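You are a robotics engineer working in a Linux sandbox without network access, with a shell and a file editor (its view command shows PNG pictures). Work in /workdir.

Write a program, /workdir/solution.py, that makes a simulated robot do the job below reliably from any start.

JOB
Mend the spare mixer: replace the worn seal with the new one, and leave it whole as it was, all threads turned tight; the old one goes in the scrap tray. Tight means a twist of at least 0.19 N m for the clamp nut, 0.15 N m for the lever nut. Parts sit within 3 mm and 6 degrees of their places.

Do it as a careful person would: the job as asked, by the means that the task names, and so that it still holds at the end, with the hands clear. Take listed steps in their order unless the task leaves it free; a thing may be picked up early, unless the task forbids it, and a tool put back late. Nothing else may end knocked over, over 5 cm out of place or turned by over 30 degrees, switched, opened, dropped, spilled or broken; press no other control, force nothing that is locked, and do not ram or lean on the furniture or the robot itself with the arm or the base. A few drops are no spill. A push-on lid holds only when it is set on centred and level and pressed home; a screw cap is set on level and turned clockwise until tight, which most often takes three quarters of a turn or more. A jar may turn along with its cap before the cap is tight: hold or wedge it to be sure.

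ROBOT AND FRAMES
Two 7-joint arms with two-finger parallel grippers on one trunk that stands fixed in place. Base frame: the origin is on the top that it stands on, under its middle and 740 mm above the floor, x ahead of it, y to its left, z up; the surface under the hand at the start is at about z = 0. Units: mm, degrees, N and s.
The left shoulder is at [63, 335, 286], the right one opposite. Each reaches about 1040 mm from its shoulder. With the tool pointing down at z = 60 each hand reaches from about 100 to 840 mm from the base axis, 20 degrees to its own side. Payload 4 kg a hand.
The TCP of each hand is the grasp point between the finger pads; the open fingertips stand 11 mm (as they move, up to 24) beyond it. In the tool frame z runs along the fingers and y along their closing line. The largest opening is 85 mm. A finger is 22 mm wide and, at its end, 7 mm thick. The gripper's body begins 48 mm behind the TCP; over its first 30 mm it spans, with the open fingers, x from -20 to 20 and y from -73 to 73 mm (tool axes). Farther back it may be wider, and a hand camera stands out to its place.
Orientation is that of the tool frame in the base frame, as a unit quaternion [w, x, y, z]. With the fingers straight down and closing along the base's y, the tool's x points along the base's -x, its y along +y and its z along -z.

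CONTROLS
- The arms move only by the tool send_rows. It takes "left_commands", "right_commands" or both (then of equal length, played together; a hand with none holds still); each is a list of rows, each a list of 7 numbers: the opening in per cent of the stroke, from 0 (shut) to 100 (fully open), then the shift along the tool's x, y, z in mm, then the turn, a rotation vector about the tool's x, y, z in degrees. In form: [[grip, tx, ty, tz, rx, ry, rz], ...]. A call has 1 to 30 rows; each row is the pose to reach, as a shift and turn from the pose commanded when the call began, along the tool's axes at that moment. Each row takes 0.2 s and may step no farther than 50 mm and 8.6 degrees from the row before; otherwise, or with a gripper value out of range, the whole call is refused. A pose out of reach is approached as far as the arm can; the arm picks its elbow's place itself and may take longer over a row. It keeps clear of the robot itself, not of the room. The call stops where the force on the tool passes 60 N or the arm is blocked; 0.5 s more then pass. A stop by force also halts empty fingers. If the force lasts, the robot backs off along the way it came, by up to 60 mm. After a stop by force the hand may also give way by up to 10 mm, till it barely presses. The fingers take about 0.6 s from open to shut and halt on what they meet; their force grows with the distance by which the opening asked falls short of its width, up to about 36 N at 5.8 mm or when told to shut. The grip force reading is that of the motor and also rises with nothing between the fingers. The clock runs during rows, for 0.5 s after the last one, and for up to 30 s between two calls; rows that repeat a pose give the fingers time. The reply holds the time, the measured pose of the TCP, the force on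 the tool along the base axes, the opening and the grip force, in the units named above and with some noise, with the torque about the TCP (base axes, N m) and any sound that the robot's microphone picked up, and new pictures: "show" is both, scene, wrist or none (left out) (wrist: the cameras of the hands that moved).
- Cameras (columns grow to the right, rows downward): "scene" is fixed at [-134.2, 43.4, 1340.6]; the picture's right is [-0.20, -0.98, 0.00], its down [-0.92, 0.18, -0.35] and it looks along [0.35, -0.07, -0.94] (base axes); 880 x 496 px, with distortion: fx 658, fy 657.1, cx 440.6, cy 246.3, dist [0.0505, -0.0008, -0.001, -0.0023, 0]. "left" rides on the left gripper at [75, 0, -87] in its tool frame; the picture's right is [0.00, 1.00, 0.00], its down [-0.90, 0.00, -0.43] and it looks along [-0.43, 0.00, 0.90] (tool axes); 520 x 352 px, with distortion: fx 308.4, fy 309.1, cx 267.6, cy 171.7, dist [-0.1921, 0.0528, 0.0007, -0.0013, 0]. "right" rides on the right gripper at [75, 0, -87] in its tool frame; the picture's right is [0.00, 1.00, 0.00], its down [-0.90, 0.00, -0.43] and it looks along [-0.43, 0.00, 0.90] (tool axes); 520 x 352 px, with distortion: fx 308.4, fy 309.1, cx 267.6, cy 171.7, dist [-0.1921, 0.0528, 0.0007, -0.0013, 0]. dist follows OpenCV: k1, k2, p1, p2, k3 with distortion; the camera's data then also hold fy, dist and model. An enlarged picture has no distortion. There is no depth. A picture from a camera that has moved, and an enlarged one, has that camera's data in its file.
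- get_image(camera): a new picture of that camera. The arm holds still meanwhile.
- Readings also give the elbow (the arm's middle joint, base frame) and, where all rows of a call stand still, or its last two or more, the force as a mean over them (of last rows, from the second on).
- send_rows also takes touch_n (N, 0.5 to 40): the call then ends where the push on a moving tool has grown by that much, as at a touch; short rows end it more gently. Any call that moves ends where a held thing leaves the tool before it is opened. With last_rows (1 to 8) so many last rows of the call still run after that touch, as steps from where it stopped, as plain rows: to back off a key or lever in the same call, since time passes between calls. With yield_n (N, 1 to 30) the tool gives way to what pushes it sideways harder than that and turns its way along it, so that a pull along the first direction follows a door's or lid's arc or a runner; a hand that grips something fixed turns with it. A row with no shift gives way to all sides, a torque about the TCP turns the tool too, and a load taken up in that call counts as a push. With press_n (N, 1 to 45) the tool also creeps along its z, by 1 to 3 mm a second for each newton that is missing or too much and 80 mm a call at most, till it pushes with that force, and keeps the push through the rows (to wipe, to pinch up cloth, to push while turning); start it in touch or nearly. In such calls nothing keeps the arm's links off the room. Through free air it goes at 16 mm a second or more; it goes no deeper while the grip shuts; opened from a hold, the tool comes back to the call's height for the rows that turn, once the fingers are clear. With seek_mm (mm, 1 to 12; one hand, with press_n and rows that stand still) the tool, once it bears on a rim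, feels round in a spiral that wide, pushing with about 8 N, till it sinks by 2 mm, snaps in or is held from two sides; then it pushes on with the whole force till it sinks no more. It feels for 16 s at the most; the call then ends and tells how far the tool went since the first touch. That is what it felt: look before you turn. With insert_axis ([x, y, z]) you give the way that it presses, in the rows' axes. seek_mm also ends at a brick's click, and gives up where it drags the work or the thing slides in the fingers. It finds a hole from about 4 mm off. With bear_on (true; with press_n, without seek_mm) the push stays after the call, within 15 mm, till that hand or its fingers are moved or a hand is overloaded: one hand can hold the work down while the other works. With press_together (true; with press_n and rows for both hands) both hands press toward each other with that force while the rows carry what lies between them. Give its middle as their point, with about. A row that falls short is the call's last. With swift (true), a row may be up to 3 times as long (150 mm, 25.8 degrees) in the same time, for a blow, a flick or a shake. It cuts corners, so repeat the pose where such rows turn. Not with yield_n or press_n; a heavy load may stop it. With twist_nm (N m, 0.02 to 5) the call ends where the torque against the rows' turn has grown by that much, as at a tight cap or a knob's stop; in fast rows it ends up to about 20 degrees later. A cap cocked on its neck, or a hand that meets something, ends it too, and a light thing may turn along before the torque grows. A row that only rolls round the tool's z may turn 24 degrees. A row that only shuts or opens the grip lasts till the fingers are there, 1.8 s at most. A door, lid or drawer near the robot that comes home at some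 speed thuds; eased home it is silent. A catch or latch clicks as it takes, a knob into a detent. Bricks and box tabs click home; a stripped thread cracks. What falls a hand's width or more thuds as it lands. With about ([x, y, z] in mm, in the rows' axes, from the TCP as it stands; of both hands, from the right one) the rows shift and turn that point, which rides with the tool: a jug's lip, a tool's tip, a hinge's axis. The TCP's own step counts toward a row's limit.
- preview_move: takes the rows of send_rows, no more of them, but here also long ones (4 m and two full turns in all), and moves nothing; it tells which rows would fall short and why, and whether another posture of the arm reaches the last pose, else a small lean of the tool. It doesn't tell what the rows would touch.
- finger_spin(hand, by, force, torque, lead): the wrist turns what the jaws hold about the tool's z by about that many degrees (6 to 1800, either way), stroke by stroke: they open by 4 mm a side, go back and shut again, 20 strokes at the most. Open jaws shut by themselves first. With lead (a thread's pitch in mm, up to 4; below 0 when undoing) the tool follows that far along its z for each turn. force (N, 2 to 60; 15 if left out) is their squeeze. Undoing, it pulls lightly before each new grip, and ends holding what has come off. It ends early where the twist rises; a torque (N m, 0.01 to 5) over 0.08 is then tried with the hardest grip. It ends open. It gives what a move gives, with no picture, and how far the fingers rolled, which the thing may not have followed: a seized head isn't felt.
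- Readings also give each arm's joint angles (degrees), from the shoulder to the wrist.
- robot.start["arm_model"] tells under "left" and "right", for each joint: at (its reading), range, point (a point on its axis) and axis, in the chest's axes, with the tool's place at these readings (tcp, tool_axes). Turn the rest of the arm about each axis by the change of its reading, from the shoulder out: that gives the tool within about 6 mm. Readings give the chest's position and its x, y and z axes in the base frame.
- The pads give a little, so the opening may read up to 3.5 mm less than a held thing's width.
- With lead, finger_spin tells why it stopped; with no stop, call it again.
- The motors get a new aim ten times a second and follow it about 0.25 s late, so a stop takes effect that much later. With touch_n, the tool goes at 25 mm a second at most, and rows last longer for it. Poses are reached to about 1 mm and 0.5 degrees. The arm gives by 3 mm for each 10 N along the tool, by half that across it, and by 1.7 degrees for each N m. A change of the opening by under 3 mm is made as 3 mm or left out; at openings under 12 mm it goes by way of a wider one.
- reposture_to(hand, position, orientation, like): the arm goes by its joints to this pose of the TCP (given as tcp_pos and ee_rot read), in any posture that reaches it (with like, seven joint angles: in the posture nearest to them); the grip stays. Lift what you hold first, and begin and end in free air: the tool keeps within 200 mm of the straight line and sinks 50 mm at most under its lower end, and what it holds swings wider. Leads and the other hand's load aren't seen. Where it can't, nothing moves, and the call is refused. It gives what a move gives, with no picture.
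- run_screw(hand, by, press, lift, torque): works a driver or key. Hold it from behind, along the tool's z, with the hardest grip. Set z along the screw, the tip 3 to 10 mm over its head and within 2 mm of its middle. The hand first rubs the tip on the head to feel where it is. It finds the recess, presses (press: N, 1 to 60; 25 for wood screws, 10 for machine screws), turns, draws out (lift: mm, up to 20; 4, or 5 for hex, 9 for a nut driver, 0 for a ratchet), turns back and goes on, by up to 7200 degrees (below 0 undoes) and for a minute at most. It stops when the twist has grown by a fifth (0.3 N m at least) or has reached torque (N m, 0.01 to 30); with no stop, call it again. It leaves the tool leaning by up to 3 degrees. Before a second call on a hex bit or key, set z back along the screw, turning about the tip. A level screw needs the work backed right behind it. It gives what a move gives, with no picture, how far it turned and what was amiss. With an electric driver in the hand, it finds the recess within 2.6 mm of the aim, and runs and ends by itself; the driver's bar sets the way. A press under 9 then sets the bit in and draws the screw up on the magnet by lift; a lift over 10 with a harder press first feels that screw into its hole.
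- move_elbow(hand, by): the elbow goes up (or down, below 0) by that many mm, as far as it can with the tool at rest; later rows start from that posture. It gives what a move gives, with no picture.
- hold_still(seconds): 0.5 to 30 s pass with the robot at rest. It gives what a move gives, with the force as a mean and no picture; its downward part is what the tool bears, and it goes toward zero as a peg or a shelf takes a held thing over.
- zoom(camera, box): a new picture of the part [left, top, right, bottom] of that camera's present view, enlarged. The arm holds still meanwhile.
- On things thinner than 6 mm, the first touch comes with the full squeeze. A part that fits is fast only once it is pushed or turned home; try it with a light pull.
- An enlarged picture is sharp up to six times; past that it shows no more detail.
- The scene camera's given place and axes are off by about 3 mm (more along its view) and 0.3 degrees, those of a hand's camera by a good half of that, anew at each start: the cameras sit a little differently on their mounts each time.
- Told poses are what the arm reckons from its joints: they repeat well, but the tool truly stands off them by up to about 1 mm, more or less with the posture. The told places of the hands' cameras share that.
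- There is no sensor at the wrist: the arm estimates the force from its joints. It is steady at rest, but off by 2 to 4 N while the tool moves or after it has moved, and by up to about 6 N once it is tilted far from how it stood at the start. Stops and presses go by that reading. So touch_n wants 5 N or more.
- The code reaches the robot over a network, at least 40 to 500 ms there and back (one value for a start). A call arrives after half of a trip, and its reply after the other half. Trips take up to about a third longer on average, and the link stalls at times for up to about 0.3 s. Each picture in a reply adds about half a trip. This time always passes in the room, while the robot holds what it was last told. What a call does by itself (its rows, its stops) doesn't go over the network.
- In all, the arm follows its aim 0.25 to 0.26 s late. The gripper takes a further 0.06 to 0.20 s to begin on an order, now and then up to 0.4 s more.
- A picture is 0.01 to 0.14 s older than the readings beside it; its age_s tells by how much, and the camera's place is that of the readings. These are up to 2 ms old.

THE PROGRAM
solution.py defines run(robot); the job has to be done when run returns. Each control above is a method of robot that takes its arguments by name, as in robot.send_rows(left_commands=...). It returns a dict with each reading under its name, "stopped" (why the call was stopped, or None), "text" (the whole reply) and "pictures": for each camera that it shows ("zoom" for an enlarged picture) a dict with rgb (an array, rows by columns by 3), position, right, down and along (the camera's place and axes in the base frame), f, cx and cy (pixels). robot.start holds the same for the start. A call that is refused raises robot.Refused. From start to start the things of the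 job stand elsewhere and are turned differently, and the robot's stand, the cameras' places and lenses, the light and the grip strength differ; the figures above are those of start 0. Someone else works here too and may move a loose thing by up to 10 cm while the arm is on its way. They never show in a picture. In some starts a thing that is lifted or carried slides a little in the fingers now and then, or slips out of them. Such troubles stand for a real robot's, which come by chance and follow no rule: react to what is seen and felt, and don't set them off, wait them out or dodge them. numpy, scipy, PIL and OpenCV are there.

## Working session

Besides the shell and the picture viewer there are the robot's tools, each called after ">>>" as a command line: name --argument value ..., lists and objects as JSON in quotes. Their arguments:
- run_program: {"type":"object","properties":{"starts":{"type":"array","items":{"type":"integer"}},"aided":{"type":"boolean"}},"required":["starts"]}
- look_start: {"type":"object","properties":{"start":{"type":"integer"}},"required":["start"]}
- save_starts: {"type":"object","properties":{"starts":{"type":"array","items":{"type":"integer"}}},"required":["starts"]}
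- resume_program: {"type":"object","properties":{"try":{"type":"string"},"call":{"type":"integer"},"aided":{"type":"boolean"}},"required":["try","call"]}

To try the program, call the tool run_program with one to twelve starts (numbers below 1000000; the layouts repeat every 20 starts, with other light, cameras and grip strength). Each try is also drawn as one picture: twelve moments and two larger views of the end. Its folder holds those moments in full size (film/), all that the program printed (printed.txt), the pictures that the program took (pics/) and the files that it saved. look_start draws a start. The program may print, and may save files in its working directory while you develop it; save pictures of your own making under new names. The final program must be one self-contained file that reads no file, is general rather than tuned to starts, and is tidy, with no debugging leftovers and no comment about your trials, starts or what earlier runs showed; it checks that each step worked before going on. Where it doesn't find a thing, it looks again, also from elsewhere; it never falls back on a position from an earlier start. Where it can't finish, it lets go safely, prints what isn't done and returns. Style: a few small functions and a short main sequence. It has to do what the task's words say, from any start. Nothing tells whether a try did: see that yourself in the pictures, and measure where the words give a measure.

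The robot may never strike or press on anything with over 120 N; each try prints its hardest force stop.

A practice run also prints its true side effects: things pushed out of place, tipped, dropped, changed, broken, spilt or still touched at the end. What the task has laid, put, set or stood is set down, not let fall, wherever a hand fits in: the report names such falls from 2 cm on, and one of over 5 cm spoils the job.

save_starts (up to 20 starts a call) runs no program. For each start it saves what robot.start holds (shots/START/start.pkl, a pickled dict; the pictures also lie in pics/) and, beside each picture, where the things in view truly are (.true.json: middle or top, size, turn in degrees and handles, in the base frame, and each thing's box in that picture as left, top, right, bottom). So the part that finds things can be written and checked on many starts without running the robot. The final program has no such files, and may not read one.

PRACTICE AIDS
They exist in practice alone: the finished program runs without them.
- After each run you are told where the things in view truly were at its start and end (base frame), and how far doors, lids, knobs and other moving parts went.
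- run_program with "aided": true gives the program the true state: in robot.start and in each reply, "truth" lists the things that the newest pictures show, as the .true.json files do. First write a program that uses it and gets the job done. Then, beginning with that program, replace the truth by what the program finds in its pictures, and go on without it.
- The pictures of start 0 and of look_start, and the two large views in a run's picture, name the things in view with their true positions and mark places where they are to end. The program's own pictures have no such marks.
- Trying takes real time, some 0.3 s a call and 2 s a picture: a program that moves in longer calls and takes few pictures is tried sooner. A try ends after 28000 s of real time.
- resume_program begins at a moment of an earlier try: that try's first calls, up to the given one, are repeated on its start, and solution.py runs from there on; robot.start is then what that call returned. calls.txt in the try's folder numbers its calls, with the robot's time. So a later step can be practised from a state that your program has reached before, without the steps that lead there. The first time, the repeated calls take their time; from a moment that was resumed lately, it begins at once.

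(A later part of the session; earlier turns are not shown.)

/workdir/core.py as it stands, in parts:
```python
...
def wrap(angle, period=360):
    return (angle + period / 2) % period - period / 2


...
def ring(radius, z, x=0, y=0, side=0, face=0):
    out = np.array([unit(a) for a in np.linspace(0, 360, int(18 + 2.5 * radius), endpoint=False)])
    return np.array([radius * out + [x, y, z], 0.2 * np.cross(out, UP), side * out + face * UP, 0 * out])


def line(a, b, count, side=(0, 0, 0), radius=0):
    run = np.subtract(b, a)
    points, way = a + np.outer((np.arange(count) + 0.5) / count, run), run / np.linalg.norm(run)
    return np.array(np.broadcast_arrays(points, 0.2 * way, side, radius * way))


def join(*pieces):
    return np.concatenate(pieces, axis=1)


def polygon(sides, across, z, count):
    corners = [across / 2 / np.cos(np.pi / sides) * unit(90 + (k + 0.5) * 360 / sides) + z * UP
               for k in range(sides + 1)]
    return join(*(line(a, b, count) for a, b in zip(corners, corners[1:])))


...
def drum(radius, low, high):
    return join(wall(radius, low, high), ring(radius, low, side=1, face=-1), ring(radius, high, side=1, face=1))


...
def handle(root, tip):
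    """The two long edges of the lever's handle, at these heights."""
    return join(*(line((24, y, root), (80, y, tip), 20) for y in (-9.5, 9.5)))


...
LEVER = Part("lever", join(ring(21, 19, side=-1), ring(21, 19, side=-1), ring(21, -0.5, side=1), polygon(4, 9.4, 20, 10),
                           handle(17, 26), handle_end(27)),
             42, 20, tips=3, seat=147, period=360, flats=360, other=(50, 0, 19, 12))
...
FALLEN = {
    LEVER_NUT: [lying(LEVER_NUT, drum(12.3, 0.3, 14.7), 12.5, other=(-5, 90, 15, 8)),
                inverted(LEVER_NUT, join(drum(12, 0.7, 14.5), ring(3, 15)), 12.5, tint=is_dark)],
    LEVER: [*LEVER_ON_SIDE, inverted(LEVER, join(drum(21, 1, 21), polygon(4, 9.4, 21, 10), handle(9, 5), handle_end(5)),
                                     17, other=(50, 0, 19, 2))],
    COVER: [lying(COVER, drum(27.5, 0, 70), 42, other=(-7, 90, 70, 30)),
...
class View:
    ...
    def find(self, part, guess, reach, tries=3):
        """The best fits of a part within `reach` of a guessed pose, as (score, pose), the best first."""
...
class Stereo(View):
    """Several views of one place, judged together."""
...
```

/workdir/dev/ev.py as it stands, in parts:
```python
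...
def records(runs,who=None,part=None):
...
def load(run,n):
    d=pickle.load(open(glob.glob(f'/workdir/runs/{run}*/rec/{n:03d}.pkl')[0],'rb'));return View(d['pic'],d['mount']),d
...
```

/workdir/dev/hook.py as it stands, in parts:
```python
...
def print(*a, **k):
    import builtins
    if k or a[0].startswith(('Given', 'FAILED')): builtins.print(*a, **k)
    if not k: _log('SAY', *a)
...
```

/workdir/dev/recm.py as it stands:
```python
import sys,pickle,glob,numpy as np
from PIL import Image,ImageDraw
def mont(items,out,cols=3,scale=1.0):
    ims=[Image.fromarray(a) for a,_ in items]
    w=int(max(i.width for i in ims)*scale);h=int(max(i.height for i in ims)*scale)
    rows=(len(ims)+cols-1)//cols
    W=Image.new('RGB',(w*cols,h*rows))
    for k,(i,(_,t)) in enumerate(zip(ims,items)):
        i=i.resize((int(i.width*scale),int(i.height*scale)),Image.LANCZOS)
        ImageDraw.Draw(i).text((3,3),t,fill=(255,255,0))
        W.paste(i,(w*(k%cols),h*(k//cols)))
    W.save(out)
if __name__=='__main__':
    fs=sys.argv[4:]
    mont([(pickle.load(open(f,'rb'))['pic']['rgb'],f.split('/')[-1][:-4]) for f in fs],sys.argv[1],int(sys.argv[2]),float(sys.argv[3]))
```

```bash
cd /workdir; sed -n 801,1250p core.py
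```

```text
            reach = [0.7 * slide, 2.4, min(slide, part.height - 5), 10, 4.9 if soft else 0.4, slide + 3]
            fits = [(*view.find(shape, guess, reach)[0], shape) for shape in shapes]
            score, pose, shape = max(fits, key=lambda fit: fit[0])
            if score > 0.45:
                break
        if score < 0.35:
            return False
        if abs(pose[2] - guess[2]) < 2.5 and abs(pose[5]) < 2.5:  # it has not slid, so its height is known
            pose = view.find(shape, [*pose[:2], guess[2], *pose[3:5], 0], [3, 1, 0, 2, 1, 0])[0][1]
        arm.lean(*-pose[4:]).hold(pose[:3])
        self.held_yaw = view.find(STEM, pose, [2, 2, 0, 15, 0, 0])[0][1][3] if part is CARTRIDGE else pose[3]
        return True

    # -------- handling

    def close_on(self, part, foot, yaw):
        arm = self.arm
        arm.to(width=0).run()
        if abs(arm.reading("opening") - part.width + 1) > max(3.5, 0.11 * part.width):
            raise Trouble(f"the fingers did not get the {part.name}")
        place, axes = arm.measured()
        self.held_yaw = wrap(yaw - arm.heading)
        arm.hold((0, 0, (foot - place[2]) / axes[2, 2]))

    def release(self):
        arm = self.arm
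        arm.let_go()
        if not arm.width:
            arm.to(width=arm.reading("opening") + 14).run()

    def reach_down(self, part, pose, heading):
        """Lowers the open fingers round a part, along its axis."""
        arm, axis = self.arm, axes_of(pose)[:, 2]
        above, grip = pose[:3] + (part.height + 30) * axis, pose[:3] + part.grip * axis
        arm.to(above, heading=heading, width=part.width + 14).run()
        arm.lean(*np.degrees(np.arcsin([-axis @ unit(heading + 90), axis @ unit(heading)])))
        arm.to(above, above[2]).run()
        if arm.lower(grip, grip[2]) > grip[2] + 3:
            self.clutter += [(*(grip + side * (part.width / 2 + 10) * unit(heading + 90))[:2], 5, arm.place[2])
                             for side in (1, -1)]
            raise Trouble(f"the fingers do not get down round the {part.name}")

    def take_off(self, part):
        """Takes a part off the mixer."""
        arm = self.arm
        self.travel(self.axis)
        yaw = self.inspect(part)[3]
        heading = arm.easy(self.axis) - stroke(part) / 2
        if part.flats:
            heading += wrap(yaw + 180 - heading, part.flats)
        self.reach_down(part, self.seat(part), heading)
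        if part.pitch:
            self.unscrew(part)
        self.stack.pop()
        self.close_on(part, arm.place[2] - part.grip if part.pitch else part.seat, yaw + stroke(part))
        arm.to(z=arm.place[2] + 20, pace=4).run()

    def unscrew(self, part):
        """Undoes a nut stroke by stroke, till a light pull lifts it."""
        arm, start, z = self.arm, self.arm.heading, part.seat + part.grip
        for count in range(1, 20):
            z = min(z + part.pitch * stroke(part) / 360, part.rest + part.grip)
            arm.to(width=0).to(self.axis, z, start + stroke(part)).run()
            free = count * stroke(part) > 360 * part.turns + 60 or part in self.fallen
            if free and not arm.to(z=z + 8, pace=4).run(touch_n=7):
                return
            arm.to(self.axis, z, width=part.width + 14).to(heading=start).run()
        raise Trouble(f"the {part.name} does not come off")

    def best_way(self, part, pose, obstacles):
        """The heading from which to grip a loose part, and the room that the hand then has."""
        easy, axis = self.arm.easy(pose), axes_of(pose)[:, 2]
        ways = easy + wrap(pose[3] + 180 + np.arange(0, 360, part.flats or 15) - easy)
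        room = np.array([gaps(hand_round(part), pose[None, :3], way, obstacles)[0] for way in ways])
        slant = np.array([abs(axis @ unit(way + 90)) for way in ways])  # of the line between the fingers
        best = np.argmax(worth(room) - abs(ways - easy) / 15 - 80 * slant)
        return ways[best], room[best]

    def pick(self, part):
        """Picks a loose part up, from the side that leaves the fingers most room."""
        self.use(self.arm_for(self.loose[part]))
        arm, pose = self.arm, self.locate(part)
        heading, room = self.best_way(part, pose, self.obstacles(without=part))
        self.travel(pose, heading)
        hover = pose[2] + max(part.height + 40, part.grip + 30)
        arm.to(pose, hover if room > 5 else max(hover, TALLEST + 35), width=part.width + 14).run()
        if room <= 5 and arm.lower(pose, hover) > hover + 5:
            raise Trouble(f"the hand does not get near the {part.name}")
        rise = 0 if pose[2] in (0, TRAY_FLOOR, STAND_TOP) else 5
        score, pose = self.close_up(part, pose).find(part, pose, [8, 8, rise, 10, 0, 0])[0]
        if score < 0.35:
            raise Trouble(f"the {part.name} is no longer there")
        self.reach_down(part, pose, heading)
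        self.close_on(part, *pose[2:4])
        del self.loose[part]
        arm.to(z=pose[2] + 30, pace=10).unlean()

    def set_down(self, part, place, heading):
        """Carries the held part to a place on the table or in the tray and sets it down by touch."""
        arm = self.arm
        self.travel(place, heading)
        arm.to(place, TALLEST + 10).run()
        seen = part.fallen or self.measure_hold(part)
        if part.slant:
            arm.lean(0, -part.slant * unit(self.held_yaw)[0])
        arm.to(place, TALLEST + 8, heading).run()
        if arm.lower(place, place[2] - 8) > place[2] + 10 and seen:
            self.clutter.append((*place[:2], part.width / 2, arm.place[2]))
            raise Trouble(f"something is in the way of the {part.name}")
        pose = np.array([*arm.place[:2], place[2], arm.heading + self.held_yaw, 0, 0])
        self.release()
        if not seen:
            raise Trouble(f"the {part.name} was not seen in the fingers")
        self.loose[part] = pose

    def park(self, part):
        """Sets the held part on bare table, in easy reach and with room to work on it."""
        arm, obstacles, choices = self.arm, self.obstacles(), []
        ahead, aside = (self.bare[:, :2] - self.axis).T
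        outside = (cdist(self.bare, [self.loose[TRAY][:3]])[:, 0] > 70) & (self.bare[:, 0] > 150)
        places = self.bare[outside & (aside > 60) & (ahead < np.where(aside > 300, 220, 100))]
        reach = cdist(places[:, :2], [arm.shoulder[:2]])[:, 0]
        discs = SWEEP if part.fallen else hand_round(part) + [(-d, 0, radius, 0) for d, radius in footprint(part)]
        for heading in range(-160, 161, 10):
            twist = heading - bearing((places - arm.shoulder).T)
            if part.fallen:  # a swing aslant of the arm, with its long half away from the elbow, keeps the wrist bent
                twist = 3 * (arm.sign * twist - 60)
            able = (abs(twist) < 100) & (arm.can_swing(places, heading) if part.fallen else abs(reach - 475) < 145)
            gap = gaps(discs, places[able], heading, obstacles)
            merit = worth(gap) - abs(twist[able]) / 10 - cdist(places[able, :2], [self.axis])[:, 0] / 25
            merit += np.minimum(reach[able], 360) / 4
            choices += [(value, place, heading) for value, place in zip(merit[gap > -15], places[able][gap > -15])]
        if not choices:
            raise Trouble(f"there is no room for the {part.name}")
        self.set_down(part, *max(choices, key=lambda choice: choice[0])[1:])

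    def scrap(self, part):
        """Lays the held part in the tray and makes sure that it lies there."""
        tray = self.locate(TRAY)
        easy = self.arm.easy(tray)
        self.set_down(part, np.array([*tray[:2], TRAY_FLOOR]), easy + wrap(tray[3] + 90 - easy, 180))
        if apart(self.locate(TRAY), self.locate(part)) > 22:
            raise Trouble(f"the {part.name} is not in the tray")

    def put_on(self, part):
        """Sets the held part onto the mixer, by sight and then by touch, and makes it fast."""
        arm, base, easy = self.arm, self.base, self.arm.easy(self.axis)
        heading = easy + stroke(part) / 2
        if not part.pitch:  # the way round that it was, or else, where that looks the same, half a turn on
            drag = 1.5 * (part is LEVER)  # its nut drags the lever clockwise
            twist = wrap(self.spout + drag - self.held_yaw - easy)
            heading += twist if abs(twist) < 125 or part is LEVER else wrap(twist, 180)
        self.travel(self.axis - (part.width / 2 + 25) * unit(heading)[:2], heading)
        if not self.measure_hold(part):
            raise Trouble(f"the {part.name} is not seen in the fingers")
        score, aim = self.close_up(base, self.seat(base)).find(base, self.seat(base), [5, 5, 0, 30, 0, 0])[0]
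        aim = aim if score > 0.35 else self.axis
        arm.to(aim, self.top + 12, heading, pace=10).run()
        if not self.slide_on(part, aim):
            if part is CARTRIDGE and part in self.fallen:  # its stem tells its turn only to a quarter
                self.held_yaw += 90
            raise Trouble(f"the {part.name} does not go on")
        self.stack.append(part)
        self.screw_on(part) if part.pitch else self.release()
        if part is COVER:
            self.press_home(part)
        if self.inspect(part)[2] > part.seat + 3.5 and part.pitch:
            raise Trouble(f"the {part.name} stands too high")

    def slide_on(self, part, aim):
        """Lowers the held part onto the mixer, feeling round where it catches. Tells whether it is on."""
        arm = self.arm
        arm.snapped = False
        for reach in (5, 7):
            arm.lower(aim, part.rest - 8, 8)
            if self.is_down(part):
                return True
            arm.seek(reach)
            if self.is_down(part):
                return True
            arm.to(z=arm.place[2] + 4).to(aim).run()
        return False

    def is_down(self, part):
        if self.arm.place[2] > part.rest + 2:
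            self.measure_hold(part)
        return self.arm.place[2] < part.rest + 2.5 + 3 * (part is COVER)

    def press_home(self, part):
        """Presses a part into its snap with the fingertips."""
        arm, width = self.arm, 0.55 * part.width
        z = part.seat + part.height + fingertips(width)
        arm.rise(z + 10).to(self.axis).to(width=width).run()
        for force in (30, 42):
            if not arm.snapped:
                arm.to(self.axis, z + 6).run()
                arm.to(z=z - 25, pace=2).run(touch_n=force)
        if not arm.snapped:
            raise Trouble(f"the {part.name} does not snap home")

    def screw_on(self, part):
        """Runs a nut down stroke by stroke and turns it tight."""
        arm, start = self.arm, self.arm.heading
        z = part.rest
        for count in range(int(np.ceil((part.turns + 0.5) * 360 / stroke(part)))):
            if count:
                self.release()
                arm.unlean().to(self.axis, z + part.grip, start).run()
                self.close_on(part, z, 0)
            z = max(part.seat, z - part.pitch * stroke(part) / 360)
            if arm.to(None, z - 0.5, start - stroke(part), roll=15).run(twist_nm=0.5):
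                break
        arm.let_go()
        for _ in range(4):
            arm.reply = self.robot.finger_spin(hand=arm.side, by=180 * part.turns, force=60, lead=part.pitch, torque=part.tight)
            arm.width = arm.reading("opening")
            arm.believe(*arm.measured(), arm.heading)
            if "torque asked" in (arm.reply["stopped"] or ""):
                return
        raise Trouble(f"the {part.name} does not get tight")

    # -------- after a fall

    def recover(self, part):
        """Finds a part that has gone astray and stands it upright, with room to grip it."""
        self.fallen.append(part)
        shape, pose = self.search(part, self.arm.place, on_mixer=True)
        if pose is None:
            return self.stack.append(part)
        for _ in range(6):
            shape, pose = max(grips(shape, pose), key=lambda grip: min(3, self.best_way(*grip, self.obstacles())[1]))
            if shape is part:
                return self.loose.update({part: pose})
            place = self.topple(shape, pose) if shape in LEVER_ON_SIDE else self.erect(shape, pose)
            shape, pose = self.search(part, place)
        raise Trouble(f"the {part.name} was not stood upright")

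    def search(self, part, place, on_mixer=False):
        """The shape and pose of the first sure sighting of a part, or else of the best. In its seat, it has no pose."""
        best = self.sight_on_mixer(part) if on_mixer else (0, None, None)
        for place in filter(self.within_reach, self.hideouts(place)) if best[0] < 0.62 else ():
            with suppress(Trouble):
                best = max(best, self.sight_on_table(part, place), key=lambda sighting: sighting[0])
            if best[0] > 0.62:
                break
        if best[0] < 0.48:
            raise Lost(f"the {part.name} is nowhere to be seen")
        return best[1:]

    def hideouts(self, place):
        """Where a part may be: near a given place, wherever the table has changed since the start, or on another part."""
        yield place * [1, 1, 0]
        known = self.footprints(TRAY) + [(*self.axis, 30, 185), (*self.stand[:2], 18, 25)]
        known += [(*(self.axis + d * unit(self.spout)[:2]), 12, 180) for d in (35, 50, 65, 80)]
        for lookout in LOOKOUTS:
            self.use(self.left)
            places = changes(self.views[lookout], self.overlook(lookout), known)
            for place in list(filter(self.within_reach, places))[:3]:
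                yield place
                known.append((*place[:2], 20, 12))
        yield from (pose[:3] for pose in (self.stand, *self.loose.values()))

    def within_reach(self, place):
        ahead, aside = place[:2] - self.axis
        near, far = sorted(apart(place, arm.shoulder) for arm in (self.left, self.right))
        return (ahead < (340 if aside > 150 else 180) and aside < 650 and place[0] > 60
                and 150 < near < 720 and (near > 245 or far < 720))

    def from_two_sides(self, part, point, half):
        """Two views of a point, from high enough to pass the missing part wherever it is."""
        views = []
        for swing in (-60, 60):
            self.travel(point, self.arm.easy(point) + swing, over=part.height)
            views.append(self.arm.look(point, half))
        return Stereo(views)

    def sight_on_table(self, part, place):
        """The best (score, shape, pose) for a part near a place, whichever way up: on the table, or else on a thing."""
        self.use(self.arm_for(place))
        reach, best = 65 if part is LEVER else 45, (0, None, None)
        view = self.from_two_sides(part, place + 15 * UP, reach + 45)
        others = self.footprints(TRAY) + [(*self.axis, 30, np.inf)]
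        for z, rise, fallen in ((4, 2.9, FALLEN[part]), (18, 12, FALLEN[part]), (54, 24, [])):
            for shape in (part, *fallen) if best[0] < 0.62 else ():
                for score, pose in view.find(shape, [*place[:2], z, 0, 0, 0], [reach, reach, rise, 180, 3, 3]):
                    score -= 0.09 * bool(shape.slant)  # so thin a shape also fits along any straight edge
                    if score > best[0] and all(apart(pose, xy) > 15 or pose[2] > top - 11 for *xy, _, top in others):
                        best = (score, shape, self.settled(pose))
        if best[1] is part:
            score, leaning = view.find(part, best[2], [12, 12, 12, 20, 40, 40], tries=8)[0]
            if score > best[0] + 0.08:
                return score, part, self.settled(leaning)
        return best

    def settled(self, pose):
        """Sets a pose that hardly leans level, and onto the table or the tray's floor where it is near that."""
        if abs(pose[4:]).max() > 5:
            return pose
        floor = TRAY_FLOOR if apart(pose, self.loose[TRAY]) < 55 else 0
        return np.array([*pose[:2], floor if pose[2] < floor + 7 else pose[2], pose[3], 0, 0])

    def sight_on_mixer(self, part):
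        """The best (score, shape, pose) for a part that has dropped onto the mixer, into its seat or askew."""
        low, high = part.seat - 1, self.stack[-1].seat + self.stack[-1].height + 10
        view = self.from_two_sides(part, np.array([*self.axis, (low + high + part.height) / 2]), 30 + 0.6 * part.height)
        fit, seated = view.find(part, [*self.axis, part.rest, self.spout, 0, 0], [2, 2, 2, 180, 3, 3])[0]
        score, askew = view.find(part, [*self.axis, (low + high) / 2, 0, 0, 0],
                                 [25, 25, (high - low) / 2, 180, 35, 35], tries=12)[0]
        if fit > score - 0.03 and (part is not LEVER or abs(wrap(seated[3] - self.spout)) < 20):
            return fit, part, None
        return score, part, askew

    def erect(self, shape, pose):
        """Carries a fallen part into the open and turns it a step nearer to upright. Gives the place where it then is."""
        self.loose[shape] = pose
        self.pick(shape)
        self.park(shape)
        place = self.loose.pop(shape)[:3]
        if shape.pivot:
            self.tip(shape, place, LEANS if abs(self.held_yaw) > 90 else LEANS[::-1])
        return place

    def topple(self, shape, pose):
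        """Pushes a part that lies on its side over onto its foot. Gives the place where it then is."""
        self.use(self.arm_for(pose))
        arm, way, easy = self.arm, unit(pose[3]), self.arm.easy(pose)
        self.travel(pose[:3] + 28 * way, easy + wrap(pose[3] + 90 - easy, 180))
        arm.to(pose[:3] + 28 * way, TALLEST + 35, width=0).run()
        arm.lower(None, pose[2] + 0.75 * shape.height + fingertips(0))
        arm.to(pose[:3] - 8 * way, pace=5).run(touch_n=10)
        return pose[:3] - 30 * way

    def tip(self, shape, place, leans):
        """Leans the open hand round a fallen part, grips it and swings it through a quarter turn."""
        arm, (before, after) = self.arm, shape.pivot
        arm.offset = (before - shape.grip) * UP
        arm.lean(0, leans[0]).to(place, before + 1, width=shape.width + 14).run()
        self.close_on(shape, before, 0)
        arm.to(z=65, pace=10).lean(0, leans[1]).to().to(z=after + 7, pace=10).run()
        arm.lower(place, after - 5, 12)
        self.release()

    # -------- the steps

    def move(self, part, deliver):
        """Takes a part from wherever it is and delivers it. After a mishap it begins anew."""
        for _ in range(6):
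            try:
                if self.arm.holding:
                    self.park(part)
                if part not in self.stack and part not in self.loose:
                    self.recover(part)
                self.take_off(part) if part in self.stack else self.pick(part)
                return deliver(part)
            except (Trouble, self.robot.Refused) as trouble:
                print(f"{part.name}: {trouble}")
                self.back_off(part)
        raise Trouble(f"the {part.name} could not be handled")

    def back_off(self, part):
        """Goes straight up, with the part if that is in the fingers and free."""
        arm = self.arm
        arm.halt()
        self.loose = {thing: pose for thing, pose in self.loose.items() if not thing.fallen}
        if part in self.stack or not arm.holding:
            self.release()
        with suppress(Trouble):
            arm.to(z=arm.place[2] + 20, pace=4).rise(self.top + 60).run()

    def withdraw(self):
        """Sets down whatever is still in the fingers, and takes the hand clear."""
        arm = self.arm
        arm.halt()
        with suppress(Trouble, self.robot.Refused):
            if arm.holding:
                self.travel(self.loose[TRAY])
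                arm.lower(None, -5)
        with suppress(Trouble, self.robot.Refused):
            self.release()
            arm.rise(320).run()


def run(robot):
    job = Job(robot)
    upper = [LEVER_NUT, LEVER, COVER, CLAMP_NUT, RING, CARTRIDGE]
    steps = [(part, job.park) for part in upper] + [(WORN_SEAL, job.scrap)]
    steps += [(part, job.put_on) for part in [NEW_SEAL] + upper[::-1]]
    try:
        job.survey()
        while steps:
            job.move(*steps[0])
            del steps[0]
    except (Trouble, Lost, robot.Refused) as trouble:
        print(f"Given up: {trouble}.")
        print("Not done:", ", ".join(f"{deliver.__name__} {part.name}" for part, deliver in steps))
    job.withdraw()
```

```bash
cd /workdir; cat dev/ev.py; echo ------; cat dev/s7.py; echo ------; cat dev/s6.py; echo -----; cat dev/hook.py; echo ----; cat dev/x_drop.py; cat mk.sh; ls; ls runs 2>/dev/null | tail -5
```

```text
import sys;sys.path[:0]=['/workdir','/workdir/dev']
import core
from core import *
import pickle,glob,time
from recm import mont
np.set_printoptions(precision=1,suppress=True,linewidth=200)
def parts(): return {p.name:p for p in vars(core).values() if isinstance(p,Part)}
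def records(runs,who=None,part=None):
    for f in sorted(sum((glob.glob(f'/workdir/runs/{r}*/rec/*.pkl') for r in runs.split(',')),[])):
        d=pickle.load(open(f,'rb'))
        for k in d.get('finds',[]):
            if 'eye' in k and (who is None or k['who'] in who) and (part is None or k['part'] in part):
                k=dict(k);k['id']=f.split('/')[-3].replace('_start',':')+'/'+f[-7:-4];k['pic']=d['pic'];k['truth']=d['truth']
                v=View(d['pic'],np.zeros(3));v.eye,v.axes=k['eye'],k['axes'];k['view']=v
                t=k['true']
                if t is not None:
                    t=np.r_[t[:4],0,0]
                    if k['who']=='measure_hold':
                        p,H=k['hand'];t[:3]=(t[:3]-p)@H;t[3]=wrap(t[3]-bearing(H[:,0]))
                k['t']=t
                yield k
def draw(view,model,pose,im=None,colour=(0,255,0)):
    im=view.rgb.copy() if im is None else im
    R=axes_of(np.array(pose,float));P=model[0]@R.T+pose[:3]
    u,v,ok=view.pixels(P);ok&=((model[2]@R.T)*(view.eye-P)).sum(1)>=0
    for a,b in zip(u[ok],v[ok]): im[max(0,int(round(b))-0):int(round(b))+2,max(0,int(round(a))-0):int(round(a))+2]=colour
    return im
def edges(view):
    im=view.rgb.copy();im[view.gaps.min(0)==0]=(0,200,255);return im
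def load(run,n):
    d=pickle.load(open(glob.glob(f'/workdir/runs/{run}*/rec/{n:03d}.pkl')[0],'rb'));return View(d['pic'],d['mount']),d
def shape_of(k):
    p=parts()[k['part']];return FALLEN[p][k['shape']-1] if k.get('shape') else p
def shown(run,n,i=-1,m=None):
    v,d=load(run,n);k=d['finds'][i];pose=k['fits'][0][1]
    if k['who']=='measure_hold': v=v.within(*k['hand'])
    return draw(v,shape_of(k).outline,pose,edges(v) if m else None),f"{run[4:]}/{n} {k['who']} {k['part']} {k['fits'][0][0]:.2f}"
------
from ev import *
import core
def top(end,z): return join(ring(21, 19, side=-1), ring(21, 19, side=-1), ring(21, -0.5, side=1), polygon(4, 9.4, 20, 10),handle(17, 26),line((end,-8,z),(end,8,z),24))
cases=[('029_start232',83),('028_start220',90),('029_start238',82),('027_start218',86)]
for r in glob.glob('/workdir/runs/02[5789]*'):
    for f in glob.glob(r+'/rec/[0-9]*.pkl'):
        pass
for run,n in cases:
    v,d=load(run,n);k=max((k for k in d['finds']),key=lambda k:k['fits'][0][0]);S=Stereo([load(run,m)[0] for m in k['views']]);p=k['fits'][0][1]*[1,1,0,1,0,0]+[0,0,4,0,0,0]
    inv=FALLEN[LEVER][2]
    out=[]
    for end,z in((86,27),(87,27),(88,27),(87,29),(88,25)):
        out.append(round(S.find(replace(LEVER,outline=top(end,z)),p,[5,5,2.9,12,3,3])[0][0],2))
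    o2=[]
    for end,z in((86,5),(88,5),(89,5),(90,5),(88,2)):
        o2.append(round(S.find(replace(inv,outline=join(drum(21, 1, 21), polygon(4, 9.4, 21, 10), handle(9, 5),line((end,-8,z),(end,8,z),24))),p,[5,5,2.9,12,3,3])[0][0],2))
    print(run,k['true'][4],np.array(out)*100,np.array(o2)*100)
------
from s4 import *
for run,key,part in(('028_start221','recover cartridge',CARTRIDGE),('028_start223','recover clamp nut',CLAMP_NUT),('028_start224','recover cartridge',CARTRIDGE),('028_start227','recover cartridge',CARTRIDGE),('028_start228','recover new seal',NEW_SEAL)):
    job=mkjob(run,key);job.clutter=[(x,y,r,t if r>0 or x>job.axis[0]+120 else 150) for x,y,r,t in job.clutter]
    def sd(part,place,h): print(run,place,h,gaps(SWEEP,place[None],h,job.obstacles()),round(apart(place,job.arm.shoulder)),round(h-job.arm.easy(place)))
    job.set_down=sd;job.held_yaw=180;job.park(FALLEN[part][0])
job=mkjob('028_start220','recover lever');pose=np.array([203,-64,0,47,0,0.]);print(job.best_way(LEVER,pose,job.obstacles()))
for t in (0,12,24,-12,-24,180,192,204,168,156): print(t,gaps(hand_round(LEVER),pose[None,:3],227+t,job.obstacles()))
-----


# ================================================================ dev hook
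import zlib as _zl, base64 as _b64, os as _os, pickle as _pk, time as _time, traceback as _tb, sys as _sys
np.set_printoptions(precision=1, suppress=True, linewidth=220)
_LIMIT = 1500; _LOG = open('log.txt', 'a'); _TR = {}; _S = dict(n=0, t=0, pic=None, seen=set(), job=None)
_NAMES = {'lever': 'mixer lever', 'cover': 'chrome cover', 'cartridge': 'mixer cartridge', 'mixer': 'lever nut'}
def _dump(rec, tag=''):
    _os.makedirs('rec', exist_ok=True); _pk.dump(rec, open(f"rec/{tag}{rec['n']:03d}.pkl", 'wb'))
def _log(*a): print(*a, file=_LOG, flush=True)
def _who():
    f = _sys._getframe(2)
    while f and not isinstance(f.f_locals.get('self'), Job): f = f.f_back
    return f.f_code.co_name if f else '?'
def print(*a, **k):
    import builtins
    if k or a[0].startswith(('Given', 'FAILED')): builtins.print(*a, **k)
    if not k: _log('SAY', *a)
def _true(name):
    t = _TR.get(_NAMES.get(name, name))
    if not t: return None
    c = np.array(t['centre'], float); yaw = t['yaw'] + 270
    if name == 'lever': c[:2] -= 33.5 * unit(yaw)[:2]
    return np.array([c[0], c[1], c[2] - t['size'][2] / 2, yaw, t['tilt']])
def _inject(name, k):
    """_S['drop'] = number of held, free rows still to go before the fingers let go"""
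    job = _S['job']
    if name != 'send_rows' or _S.get('drop') is None or not job.arm.holding or len(k) > 2: return False
    if _sys._getframe(4).f_code.co_name in ('close_on', 'unscrew', 'screw_on', 'release', 'tip'): return False
    key = f'{job.arm.side}_commands'; rows = k[key]
    if _S['drop'] >= len(rows): _S['drop'] -= len(rows); return False
    i = _S.pop('drop'); w = (job.arm.reading('opening') + 5) / 0.85
    k[key] = rows[:i] + [[w] + row[1:] for row in rows[i:i + 2]]
    return True
class _Robot:
    def __init__(s, r): s.r = r; s.start = r.start; s.Refused = r.Refused; s.note(r.start)
    def note(s, r):
        for t in r.get('truth') or []:
            if 'centre' in t: _TR[t['name']] = t
    def __getattr__(s, name):
        def call(**k):
            if _S['t'] > _LIMIT and not _S.get('over'): _S['over'] = True; raise TimeoutError('over the dev time limit')
            fake = _inject(name, k)
            r = getattr(s.r, name)(**k)
            if fake: r = dict(r, stopped='INJECTED: the held thing left the tool')
            _S['n'] += 1; s.note(r); _S['t'] = r.get('time_s', _S['t'])
            h = k.get('hand') or k.get('camera') or ('left' if 'left_commands' in k else 'right')
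            extra = [l for l in r['text'].split('\n') if not l.startswith(('left_', 'right_', 'chest', 'time_s', 'stopped in', 'stops so', 'camera', 'picture'))]
            extra = [l for l in extra if l.startswith('heard') or name == 'finger_spin' or 'seek_mm' in k or l[:40] not in _S['seen']]
            _S['seen'].update(l[:40] for l in extra)
            if name in ('get_image', 'zoom'):
                _S['pic'] = dict(n=_S['n'], pic=list(r['pictures'].values())[0], truth=dict(_TR), finds=[], seen=[t['name'] for t in r.get('truth') or []])
                arm = _S['job'].arm; _S['pic'].update(hand=arm.measured(), mount=arm.measured()[1] @ arm.mount * (h != 'scene'), who=_who()); _dump(_S['pic'])
            elif name != 'preview_move':
                lim = {a: b for a, b in k.items() if a not in ('left_commands', 'right_commands', 'show', 'hand', 'position', 'orientation', 'like')}
                _log(f"[{_S['n']}] t={_S['t']} {_who()} {h[0]} {name if name != 'send_rows' else ''}{lim or ''} p={r[h + '_tcp_pos']} F={r[h + '_ft_force']} Mz={r[h + '_moment'][2]} w={r[h + '_opening']} gf={r[h + '_finger_force']} j={[int(v) for v in r[h + '_joint angles']]} {('STOP ' + r['stopped'][:90]) if r['stopped'] else ''}")
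            for l in extra: _log('   >>', l[:300])
            return r
        return call
_find = View.find; _init = View.__init__
def _init2(self, *a): _init(self, *a); self.n = _S['n']
View.__init__ = _init2
def _shape(part): return next((k + 1 for p in FALLEN for k, q in enumerate(FALLEN[p]) if q is part), 0)
def _find2(self, part, guess, reach, tries=3):
    t = _time.time(); fits = _find(self, part, guess, reach, tries); score, pose = fits[0]
    f = _sys._getframe(1)
    while f.f_code.co_name.startswith('<'): f = f.f_back
    who = f.f_code.co_name; rec = _S['pic']; arm = _S['job'].arm; world = pose.copy()
    if who == 'measure_hold':
        p, H = arm.measured(); world[:3] = p + H @ pose[:3]; world[3] += bearing(H[:, 0])
    tr = _true(part.name); err = ''
    if tr is not None: err = f"err={world[:3] - tr[:3]} {wrap(world[3] - tr[3], part.period) if part.period else 0:.1f} tilt={tr[4]}"
    _log(f"  FIND {rec['n']} {who} {part.name}{'/%d' % _shape(part) if part.fallen else ''} {[round(float(f[0]), 2) for f in fits[:3]]} {pose} {err} {_time.time() - t:.1f}s")
    k = dict(who=who, part=part.name, shape=_shape(part), guess=guess, reach=reach, tries=tries, fits=fits, true=tr, hand=arm.measured(), mount=arm.mount, side=arm.side)
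    k.update(dict(views=[v.n for v in self.views]) if isinstance(self, Stereo) else dict(eye=self.eye, axes=self.axes))
    rec['finds'].append(k); _dump(rec)
    return fits
View.find = _find2
_changes = changes
def changes(before, after, known):
    out = _changes(before, after, known); t = _TR.get(_NAMES.get(_S['part'], _S['part']), {})
    _log('  CHANGES', [(int(p[0]), int(p[1])) for p in out if _S['job'].within_reach(p)][:5], 'true', t.get('centre'), 'tilt', t.get('tilt'))
    _dump(dict(n=after.n, before=before.n, known=known, part=_S['part'], true=t), 'c')
    return out
def _parts(): return {p.name: p for p in globals().values() if isinstance(p, Part)}
def _pack(v):
    if isinstance(v, Part): return ('PART', v.name)
    if isinstance(v, Arm): return ('ARM', v.side)
    if isinstance(v, View): return ('VIEW', dict(rgb=v.rgb, lens=v.lens, axes=v.axes, eye=v.eye, n=v.n, slope=np.zeros(v.slope.shape, bool)))
    if isinstance(v, dict): return ('DICT', [(_pack(a), _pack(b)) for a, b in v.items()])
    if isinstance(v, list): return [_pack(x) for x in v]
    return v
def _unpack(v, job):
    if isinstance(v, tuple) and len(v) == 2 and isinstance(v[0], str):
        if v[0] == 'PART': return _parts()[v[1]]
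        if v[0] == 'VIEW':
            view = View.__new__(View); vars(view).update(v[1]); return view
        if v[0] == 'ARM': return getattr(job, v[1])
        if v[0] == 'DICT': return {_unpack(a, job): _unpack(b, job) for a, b in v[1]}
    if isinstance(v, list): return [_unpack(x, job) for x in v]
    return v
def _save(job, key):
    st = dict(key=key, n=_S['n'], t=_S['t'], truth=dict(_TR), job={k: _pack(v) for k, v in vars(job).items() if k not in ('robot', 'left', 'right')}, arms={})
    for a in (job.left, job.right):
        d = {k: _pack(v) for k, v in vars(a).items() if k not in ('robot', 'reply', 'picture')}
        d['reply'] = {k: v for k, v in a.reply.items() if k not in ('pictures', 'truth', 'arm_model')}
        d['picture'] = dict(a.picture, rgb=np.zeros(a.picture['rgb'].shape, np.uint8)); st['arms'][a.side] = d
    _os.makedirs('state', exist_ok=True); open(f"state/{_S['n']:03d} {key}.pkl", 'wb').write(_zl.compress(_pk.dumps(st)))
def _restore(job, st):
    _S['n'], _S['t'] = st['n'], st['t']; _TR.update(st['truth'])
    for k, v in st['job'].items(): setattr(job, k, _unpack(v, job))
    for side, d in st['arms'].items():
        for k, v in d.items(): setattr(getattr(job, side), k, v if k in ('reply', 'picture') else _unpack(v, job))
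def _trace(name):
    f = getattr(Job, name)
    def g(self, *a, **k):
        _S['job'] = self; key = ' '.join([name, *(getattr(x, 'name', getattr(x, '__name__', '')) for x in a)]).strip(); top = not _S.get('depth')
        if top and _S.get('resume'):
            if key != _S['resume']['key']: return
            _restore(self, _S.pop('resume'))
        if top: _save(self, key)
        if name == 'move': _S['part'] = a[0].name
        if name == 'recover': _save(self, key)
        _log('==', key, f"t={_S['t']} call={_S['n']}"); _S['depth'] = _S.get('depth', 0) + 1
        try: r = f(self, *a, **k)
        finally: _S['depth'] -= 1
        if name == 'calibrate': _log('  CAL', self.arm.side, self.axis, self.arm.mount)
        return r
    g.__name__ = name; setattr(Job, name, g)
for _n in ('survey', 'calibrate', 'move', 'take_off', 'park', 'scrap', 'pick', 'put_on', 'screw_on', 'back_off', 'recover', 'sight_on_table', 'sight_on_mixer', 'erect', 'tip', 'topple'):
    if hasattr(Job, _n): _trace(_n)
_run = run
def run(robot):
    if '_RESUME' in globals():
        _S['resume'] = st = _pk.loads(_zl.decompress(_b64.b64decode(_RESUME))); start = dict(robot.start)
        start.update({'arm_model': {s: {'point': np.zeros((7, 3))} for s in ('left', 'right')}, 'chest position': [0, 0, 0], 'pictures': {'left': None, 'right': None}})
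    r = _Robot(robot)
    if '_RESUME' in globals(): r.start = start
    try: _run(r)
    except Exception:
        _log('FAILED', _tb.format_exc()[-900:]); print('FAILED', _tb.format_exc().strip().split('\n')[-1])
        r.get_image(camera='left'); r.get_image(camera='scene')
    _log('END', _S['t'], {n: _true(n) for n in ('lever nut', 'lever', 'cover', 'clamp nut', 'thrust ring', 'cartridge', 'new seal', 'worn seal')})
----

_CHANCE = {'lever nut': .2, 'lever': .25, 'cover': .25, 'clamp nut': .22, 'thrust ring': .3, 'cartridge': .35, 'worn seal': .3, 'new seal': .4}; _LIMIT = 2000
_move = Job.move; _close_on = Job.close_on
def _move2(self, part, deliver):
    rng = _S.setdefault('rng', np.random.default_rng(int(self.views[LOOKOUTS[0]].rgb.sum())))
    if _S.get('lost') and deliver.__name__ == 'put_on': return
    _S.pop('drop', None); _S['plan'] = int(rng.integers(3, 20)) if rng.random() < _CHANCE[part.name] * _SCALE else None
    try: return _move(self, part, deliver)
    except (Trouble, Lost) as e:
        if part in self.stack or deliver.__name__ == 'put_on': raise
        _S['lost'] = True; _log('SAY LOST', e)
        if self.arm.holding: self.withdraw()
def _close_on2(self, *a):
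    _close_on(self, *a)
    if _S.get('plan') is not None: _S['drop'] = _S.pop('plan'); _log('  PLAN drop after', _S['drop'])
Job.move = _move2; Job.close_on = _close_on2; _SCALE = 0.8
#!/bin/sh
# mk.sh [final | RUNDIR "STEP" [extra.py]]
cd /workdir
if [ "$1" = final ]; then cp core.py solution.py; else cat core.py dev/hook.py > solution.py; fi
if [ -n "$2" ]; then f=$(ls runs/$1/state/*" $2.pkl" | head -1); echo "resume from: $f"; echo "_RESUME = '$(base64 -w0 "$f")'" >> solution.py; fi
if [ -n "$3" ]; then cat $3 >> solution.py; fi
python3 -c "import ast;ast.parse(open('solution.py').read())"
core.py
dev
mk.sh
mont.py
pics
runs
shots
solution.py
start0
sum.sh
tab.py
029_start235
029_start236
029_start237
029_start238
029_start239
```

```bash
cd /workdir/dev; cat > s8.py <<'E'
from ev import *
base=join(ring(21, 19, side=-1), ring(21, 19, side=-1), ring(21, -0.5, side=1), polygon(4, 9.4, 20, 10),handle(17, 26))
new=join(base,line((86,-8,27),(86,8,27),24))
import collections
R=collections.defaultdict(list)
for k in records('026',part=['lever']):
    if k.get('shape'): continue
    row=[]
    for o in (base,new):
        s,p=k['view'].find(replace(LEVER,outline=o),k['guess'],k['reach'],k['tries'])[0]
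        e=p-k['t'] if k['t'] is not None else p*np.nan
        row+=[s*100,np.hypot(*e[:2]),wrap(e[3])]
    R[k['who']+str(k['reach'][0])+'/'+str(k['reach'][3])].append(row)
for w,r in R.items():
    r=np.array(r);print(w,len(r),'min',r.min(0),'mean',r.mean(0),'max',r.max(0))
E
time python3 s8.py
```

```text
inspect3/180 10 min [58.7  0.6 -1.  51.6  0.7 -1. ] mean [62.1  1.6 -0.5 55.1  1.5 -0.6] max [65.9  2.4  0.2 58.3  2.2 -0.1]
inspect3/30 20 min [63.5  0.7 -0.2 55.5  0.4  0. ] mean [67.1  2.6  1.  59.6  2.5  1. ] max [72.5  4.8  1.9 64.4  4.7  1.9]
measure_hold8/10 20 min [63.   0.5 -1.  57.6  0.5 -1.1] mean [70.4  1.3 -0.2 62.7  1.3 -0.2] max [75.5  2.4  1.  67.2  2.4  0.9]
spot10/180 11 min [   4.3    1.   -73.8   11.3    1.1 -111.7] mean [ 54.    9.5  -6.9  55.2  11.  -10.3] max [64.2 80.   0.7 65.5 95.5  0.7]
spot5/20 11 min [59.7  1.1 -1.2 52.7  1.1 -1.2] mean [63.1  2.1 -0.1 56.1  2.1 -0.1] max [69.8  3.2  0.9 61.9  3.2  0.9]
pick8/10 11 min [ 6.9  0.5 -1.   6.1  0.5 -1. ] mean [61.5  5.1  0.  54.6  5.1  0.1] max [71.4 37.9  4.  63.5 37.9  4. ]
measure_hold3/2 9 min [55.6  1.5 -1.5 49.7  1.5 -0.8] mean [60.3  2.4 -0.2 53.7  2.4 -0. ] max [65.   3.1  1.3 58.3  3.1  1.3]
spot130/180 1 min [54.8  1.3 -0.9 48.5  1.5 -0.6] mean [54.8  1.3 -0.9 48.5  1.5 -0.6] max [54.8  1.3 -0.9 48.5  1.5 -0.6]
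real	1m31.851s
user	1m30.057s
sys	0m0.413s
```

```bash
cd /workdir/dev; cat s4.py; sed -n 1,200p mock.py
```

```text
from ev import *
import zlib,sys
def mkjob(run,key):
    f=sorted(glob.glob(f'/workdir/runs/{run}*/state/*{key}.pkl'))[0];st=pickle.loads(zlib.decompress(open(f,'rb').read()))
    job=Job.__new__(Job)
    for s in('left','right'): setattr(job,s,Arm.__new__(Arm))
    def un(v):
        if isinstance(v,tuple) and len(v)==2 and isinstance(v[0],str):
            if v[0]=='PART': return parts()[v[1]]
            if v[0]=='VIEW': w=View.__new__(View);vars(w).update(v[1]);return w
            if v[0]=='ARM': return getattr(job,v[1])
            if v[0]=='DICT': return {un(a):un(b) for a,b in v[1]}
        if isinstance(v,list): return [un(x) for x in v]
        return v
    for k,v in st['job'].items(): setattr(job,k,un(v))
    for s,d in st['arms'].items():
        for k,v in d.items(): setattr(getattr(job,s),k,v if k in('reply','picture') else un(v))
    return job
def plot(job,extra=(),f='/tmp/m.png'):
    im=np.full((900,1300,3),255,np.uint8);P=lambda x,y:(int(750-y),int(820-x))
    for p in job.bare: cv2.circle(im,P(*p[:2]),2,(180,220,180),-1)
    for x,y,r,t in job.obstacles(): cv2.circle(im,P(x,y),max(2,int(r)),(0,0,200) if r>0 else (200,0,0),1)
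    for x,y,r,c in extra: cv2.circle(im,P(x,y),max(1,int(r)),c,1)
    return im
if __name__=='__main__':
    ims=[]
    for run,key in(('028_start221','recover cartridge'),('028_start223','recover clamp nut'),('028_start224','recover cartridge'),('028_start227','recover cartridge')):
        job=mkjob(run,key);arm=job.arm;ob=job.obstacles()
        ahead,aside=(job.bare[:,:2]-job.axis).T
        places=job.bare[(aside>60)&(ahead<np.where(aside>300,220,100))]
        best=[]
        for h in range(-160,161,10):
            tw=abs(h-bearing((places-arm.shoulder).T));able=(tw<100)&arm.can_swing(places,h)
            if able.any():
                g=gaps(SWEEP,places[able],h,ob);best.append((round(g.max()),h,places[able][g.argmax()]))
        best.sort(key=lambda b:-b[0]);print(run,best[:3])
        _,h,p=best[0]
        ims.append((plot(job,[(*(p+x*unit(h))[:2],r,(0,150,0)) for x,y,r,b in SWEEP]),run))
    mont(ims,'/tmp/m.png',2,0.6)
"""smoke test: ideal robot, vision stubbed. python3 mock.py [seed]"""
import sys,os,pickle,runpy,glob,numpy as np
from scipy.spatial.transform import Rotation as R
os.makedirs('/tmp/mock',exist_ok=True);os.chdir('/tmp/mock');os.system('rm -rf log.txt rec state')
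G=runpy.run_path('/workdir/solution.py');G=G['run'].__globals__
rng=np.random.default_rng(int(sys.argv[1]) if len(sys.argv)>1 else 0)
start=pickle.load(open(sorted(glob.glob('/workdir/shots/0/start.pkl'))[0],'rb'))
def frames():
    f=sys._getframe()
    while f: yield f; f=f.f_back
def ctx(name): return next((f for f in frames() if f.f_code.co_name==name),None)
class Refused(Exception): pass
class Robot:
    Refused=Refused
    def __init__(s):
        s.start=start;s.w={'left':85,'right':85};s.t=0
        s.p={h:np.array(start[h+'_tcp_pos'],float) for h in s.w};s.R={h:R.from_quat(np.roll(start[h+'_ee_rot'],-1)) for h in s.w}
    def reply(s,stopped=None,text='',**k):
        r=dict(stopped=stopped,text=text,time_s=round(s.t,1),**k)
        for h in s.w: r.update({h+'_tcp_pos':s.p[h].round(1).tolist(),h+'_ee_rot':np.roll(s.R[h].as_quat(),1).tolist(),h+'_opening':s.w[h],h+'_ft_force':[0,0,0],h+'_moment':[0,0,0],h+'_finger_force':0,h+'_joint angles':[0,20,0,0,0,60,0]})
        return r
    def send_rows(s,left_commands=None,right_commands=None,show=None,**k):
        h='left' if left_commands else 'right';rows=np.array(left_commands or right_commands,float);assert 1<=len(rows)<=30
        last=np.zeros(7)
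        for row in rows:
            d=np.linalg.norm(row[1:4]-last[1:4]);a=np.degrees((R.from_rotvec(row[4:],degrees=True)*R.from_rotvec(last[4:],degrees=True).inv()).magnitude())
            assert 0<=row[0]<=100.001 and d<=50 and (a<=8.6 or a<=24 and abs(row[4:6]-last[4:6]).max()<1e-6),(row,last);last=row
        s.p[h]=s.p[h]+s.R[h].apply(last[1:4]);s.R[h]=s.R[h]*R.from_rotvec(last[4:],degrees=True);s.t+=0.2*len(rows)+0.6
        f=ctx('close_on');s.w[h]=last[0]*0.85 or (f.f_locals['part'].width-1 if f else s.w[h])
        return s.reply(text='heard: snap' if ctx('press_home') else '')
    def reposture_to(s,hand,position,orientation,like):
        s.p[hand]=np.array(position);s.R[hand]=R.from_quat(np.roll(orientation,-1));s.t+=5;return s.reply()
    def finger_spin(s,**k): return s.reply('torque asked')
    def get_image(s,camera): return s.reply(pictures={camera:start['pictures'][camera]})
    def zoom(s,camera,box): return s.reply(pictures={'zoom':start['pictures'][camera]})
def find(self,part,guess,reach,tries=3):
    pose=np.array(guess,float);sc=0.8
    if ctx('survey') and reach[0]>100: pose[:2]={'mixer':(279,-120),'new seal':(215,46),'scrap tray':(349,111)}[part.name]
    if ctx('survey') and part.name=='lever': pose[3]=180
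    if ctx('sight_on_table'): sc=rng.uniform(0.3,0.75 if part.fallen else 0.85);pose[3]=rng.uniform(-180,180)
    if ctx('sight_on_mixer'): sc=rng.uniform(0.2,0.65);pose[4:]=rng.uniform(-1,1,2)*reach[4]
    if ctx('measure_hold') and reach[5]: pose[4:]=rng.normal(0,[0.2,2])
    return [(sc,pose)]
G['_find' if '_find' in G else 'x']=find
if '_find' not in G or G['_find'] is not find or 'x' in G: G['View'].find=find
G['_changes' if '_changes' in G else 'changes']=lambda *a:[np.array([rng.uniform(150,400),rng.uniform(-100,300),0])][:rng.integers(0,4)]
sys.path[:0]=['/workdir/dev'];from st import state
j=state('022_start100',1);G['bare_table']=lambda v:(j['bare'],np.array(j['clutter']))
if '_SCALE' in G: G['_S']['rng']=rng
G['run'](Robot())
```

```bash
cd /workdir/dev; cat > s7.py <<'E'
from ev import *
import core
base=join(ring(21, 19, side=-1), ring(21, 19, side=-1), ring(21, -0.5, side=1), polygon(4, 9.4, 20, 10),handle(17, 26))
def top(end,z): return join(base,line((end,-8,z),(end,8,z),24)) if end else base
cases=[('029_start232',83),('028_start220',90),('029_start238',82),('027_start218',86)]
ib=join(drum(21, 1, 21), polygon(4, 9.4, 21, 10), handle(9, 5))
for run,n in cases:
    v,d=load(run,n);k=max((k for k in d['finds']),key=lambda k:k['fits'][0][0]);S=Stereo([load(run,m)[0] for m in k['views']]);p=k['fits'][0][1]*[1,1,0,1,0,0]+[0,0,4,0,0,0]
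    inv=FALLEN[LEVER][2]
    out=[]
    for end,z in((0,0),(85,27),(86,27)):
        out.append(round(S.find(replace(LEVER,outline=top(end,z)),p,[5,5,2.9,12,3,3])[0][0],2))
    o2=[]
    for end,z,c in((0,0,0),(88,5,24),(88,5,48),(88,3,48)):
        o2.append(round(S.find(replace(inv,outline=join(ib,line((end,-8,z),(end,8,z),c)) if end else ib),p,[5,5,2.9,12,3,3])[0][0],2))
    print(run,k['true'][4],np.array(out)*100,np.array(o2)*100)
E
python3 s7.py
```

```text
029_start232 0.0 [76. 76. 75.] [74. 71. 68. 68.]
028_start220 0.0 [69. 70. 70.] [65. 61. 56. 57.]
029_start238 0.0 [74. 71. 70.] [64. 57. 54. 52.]
027_start218 174.0 [65. 59. 57.] [67. 66. 67. 66.]
```

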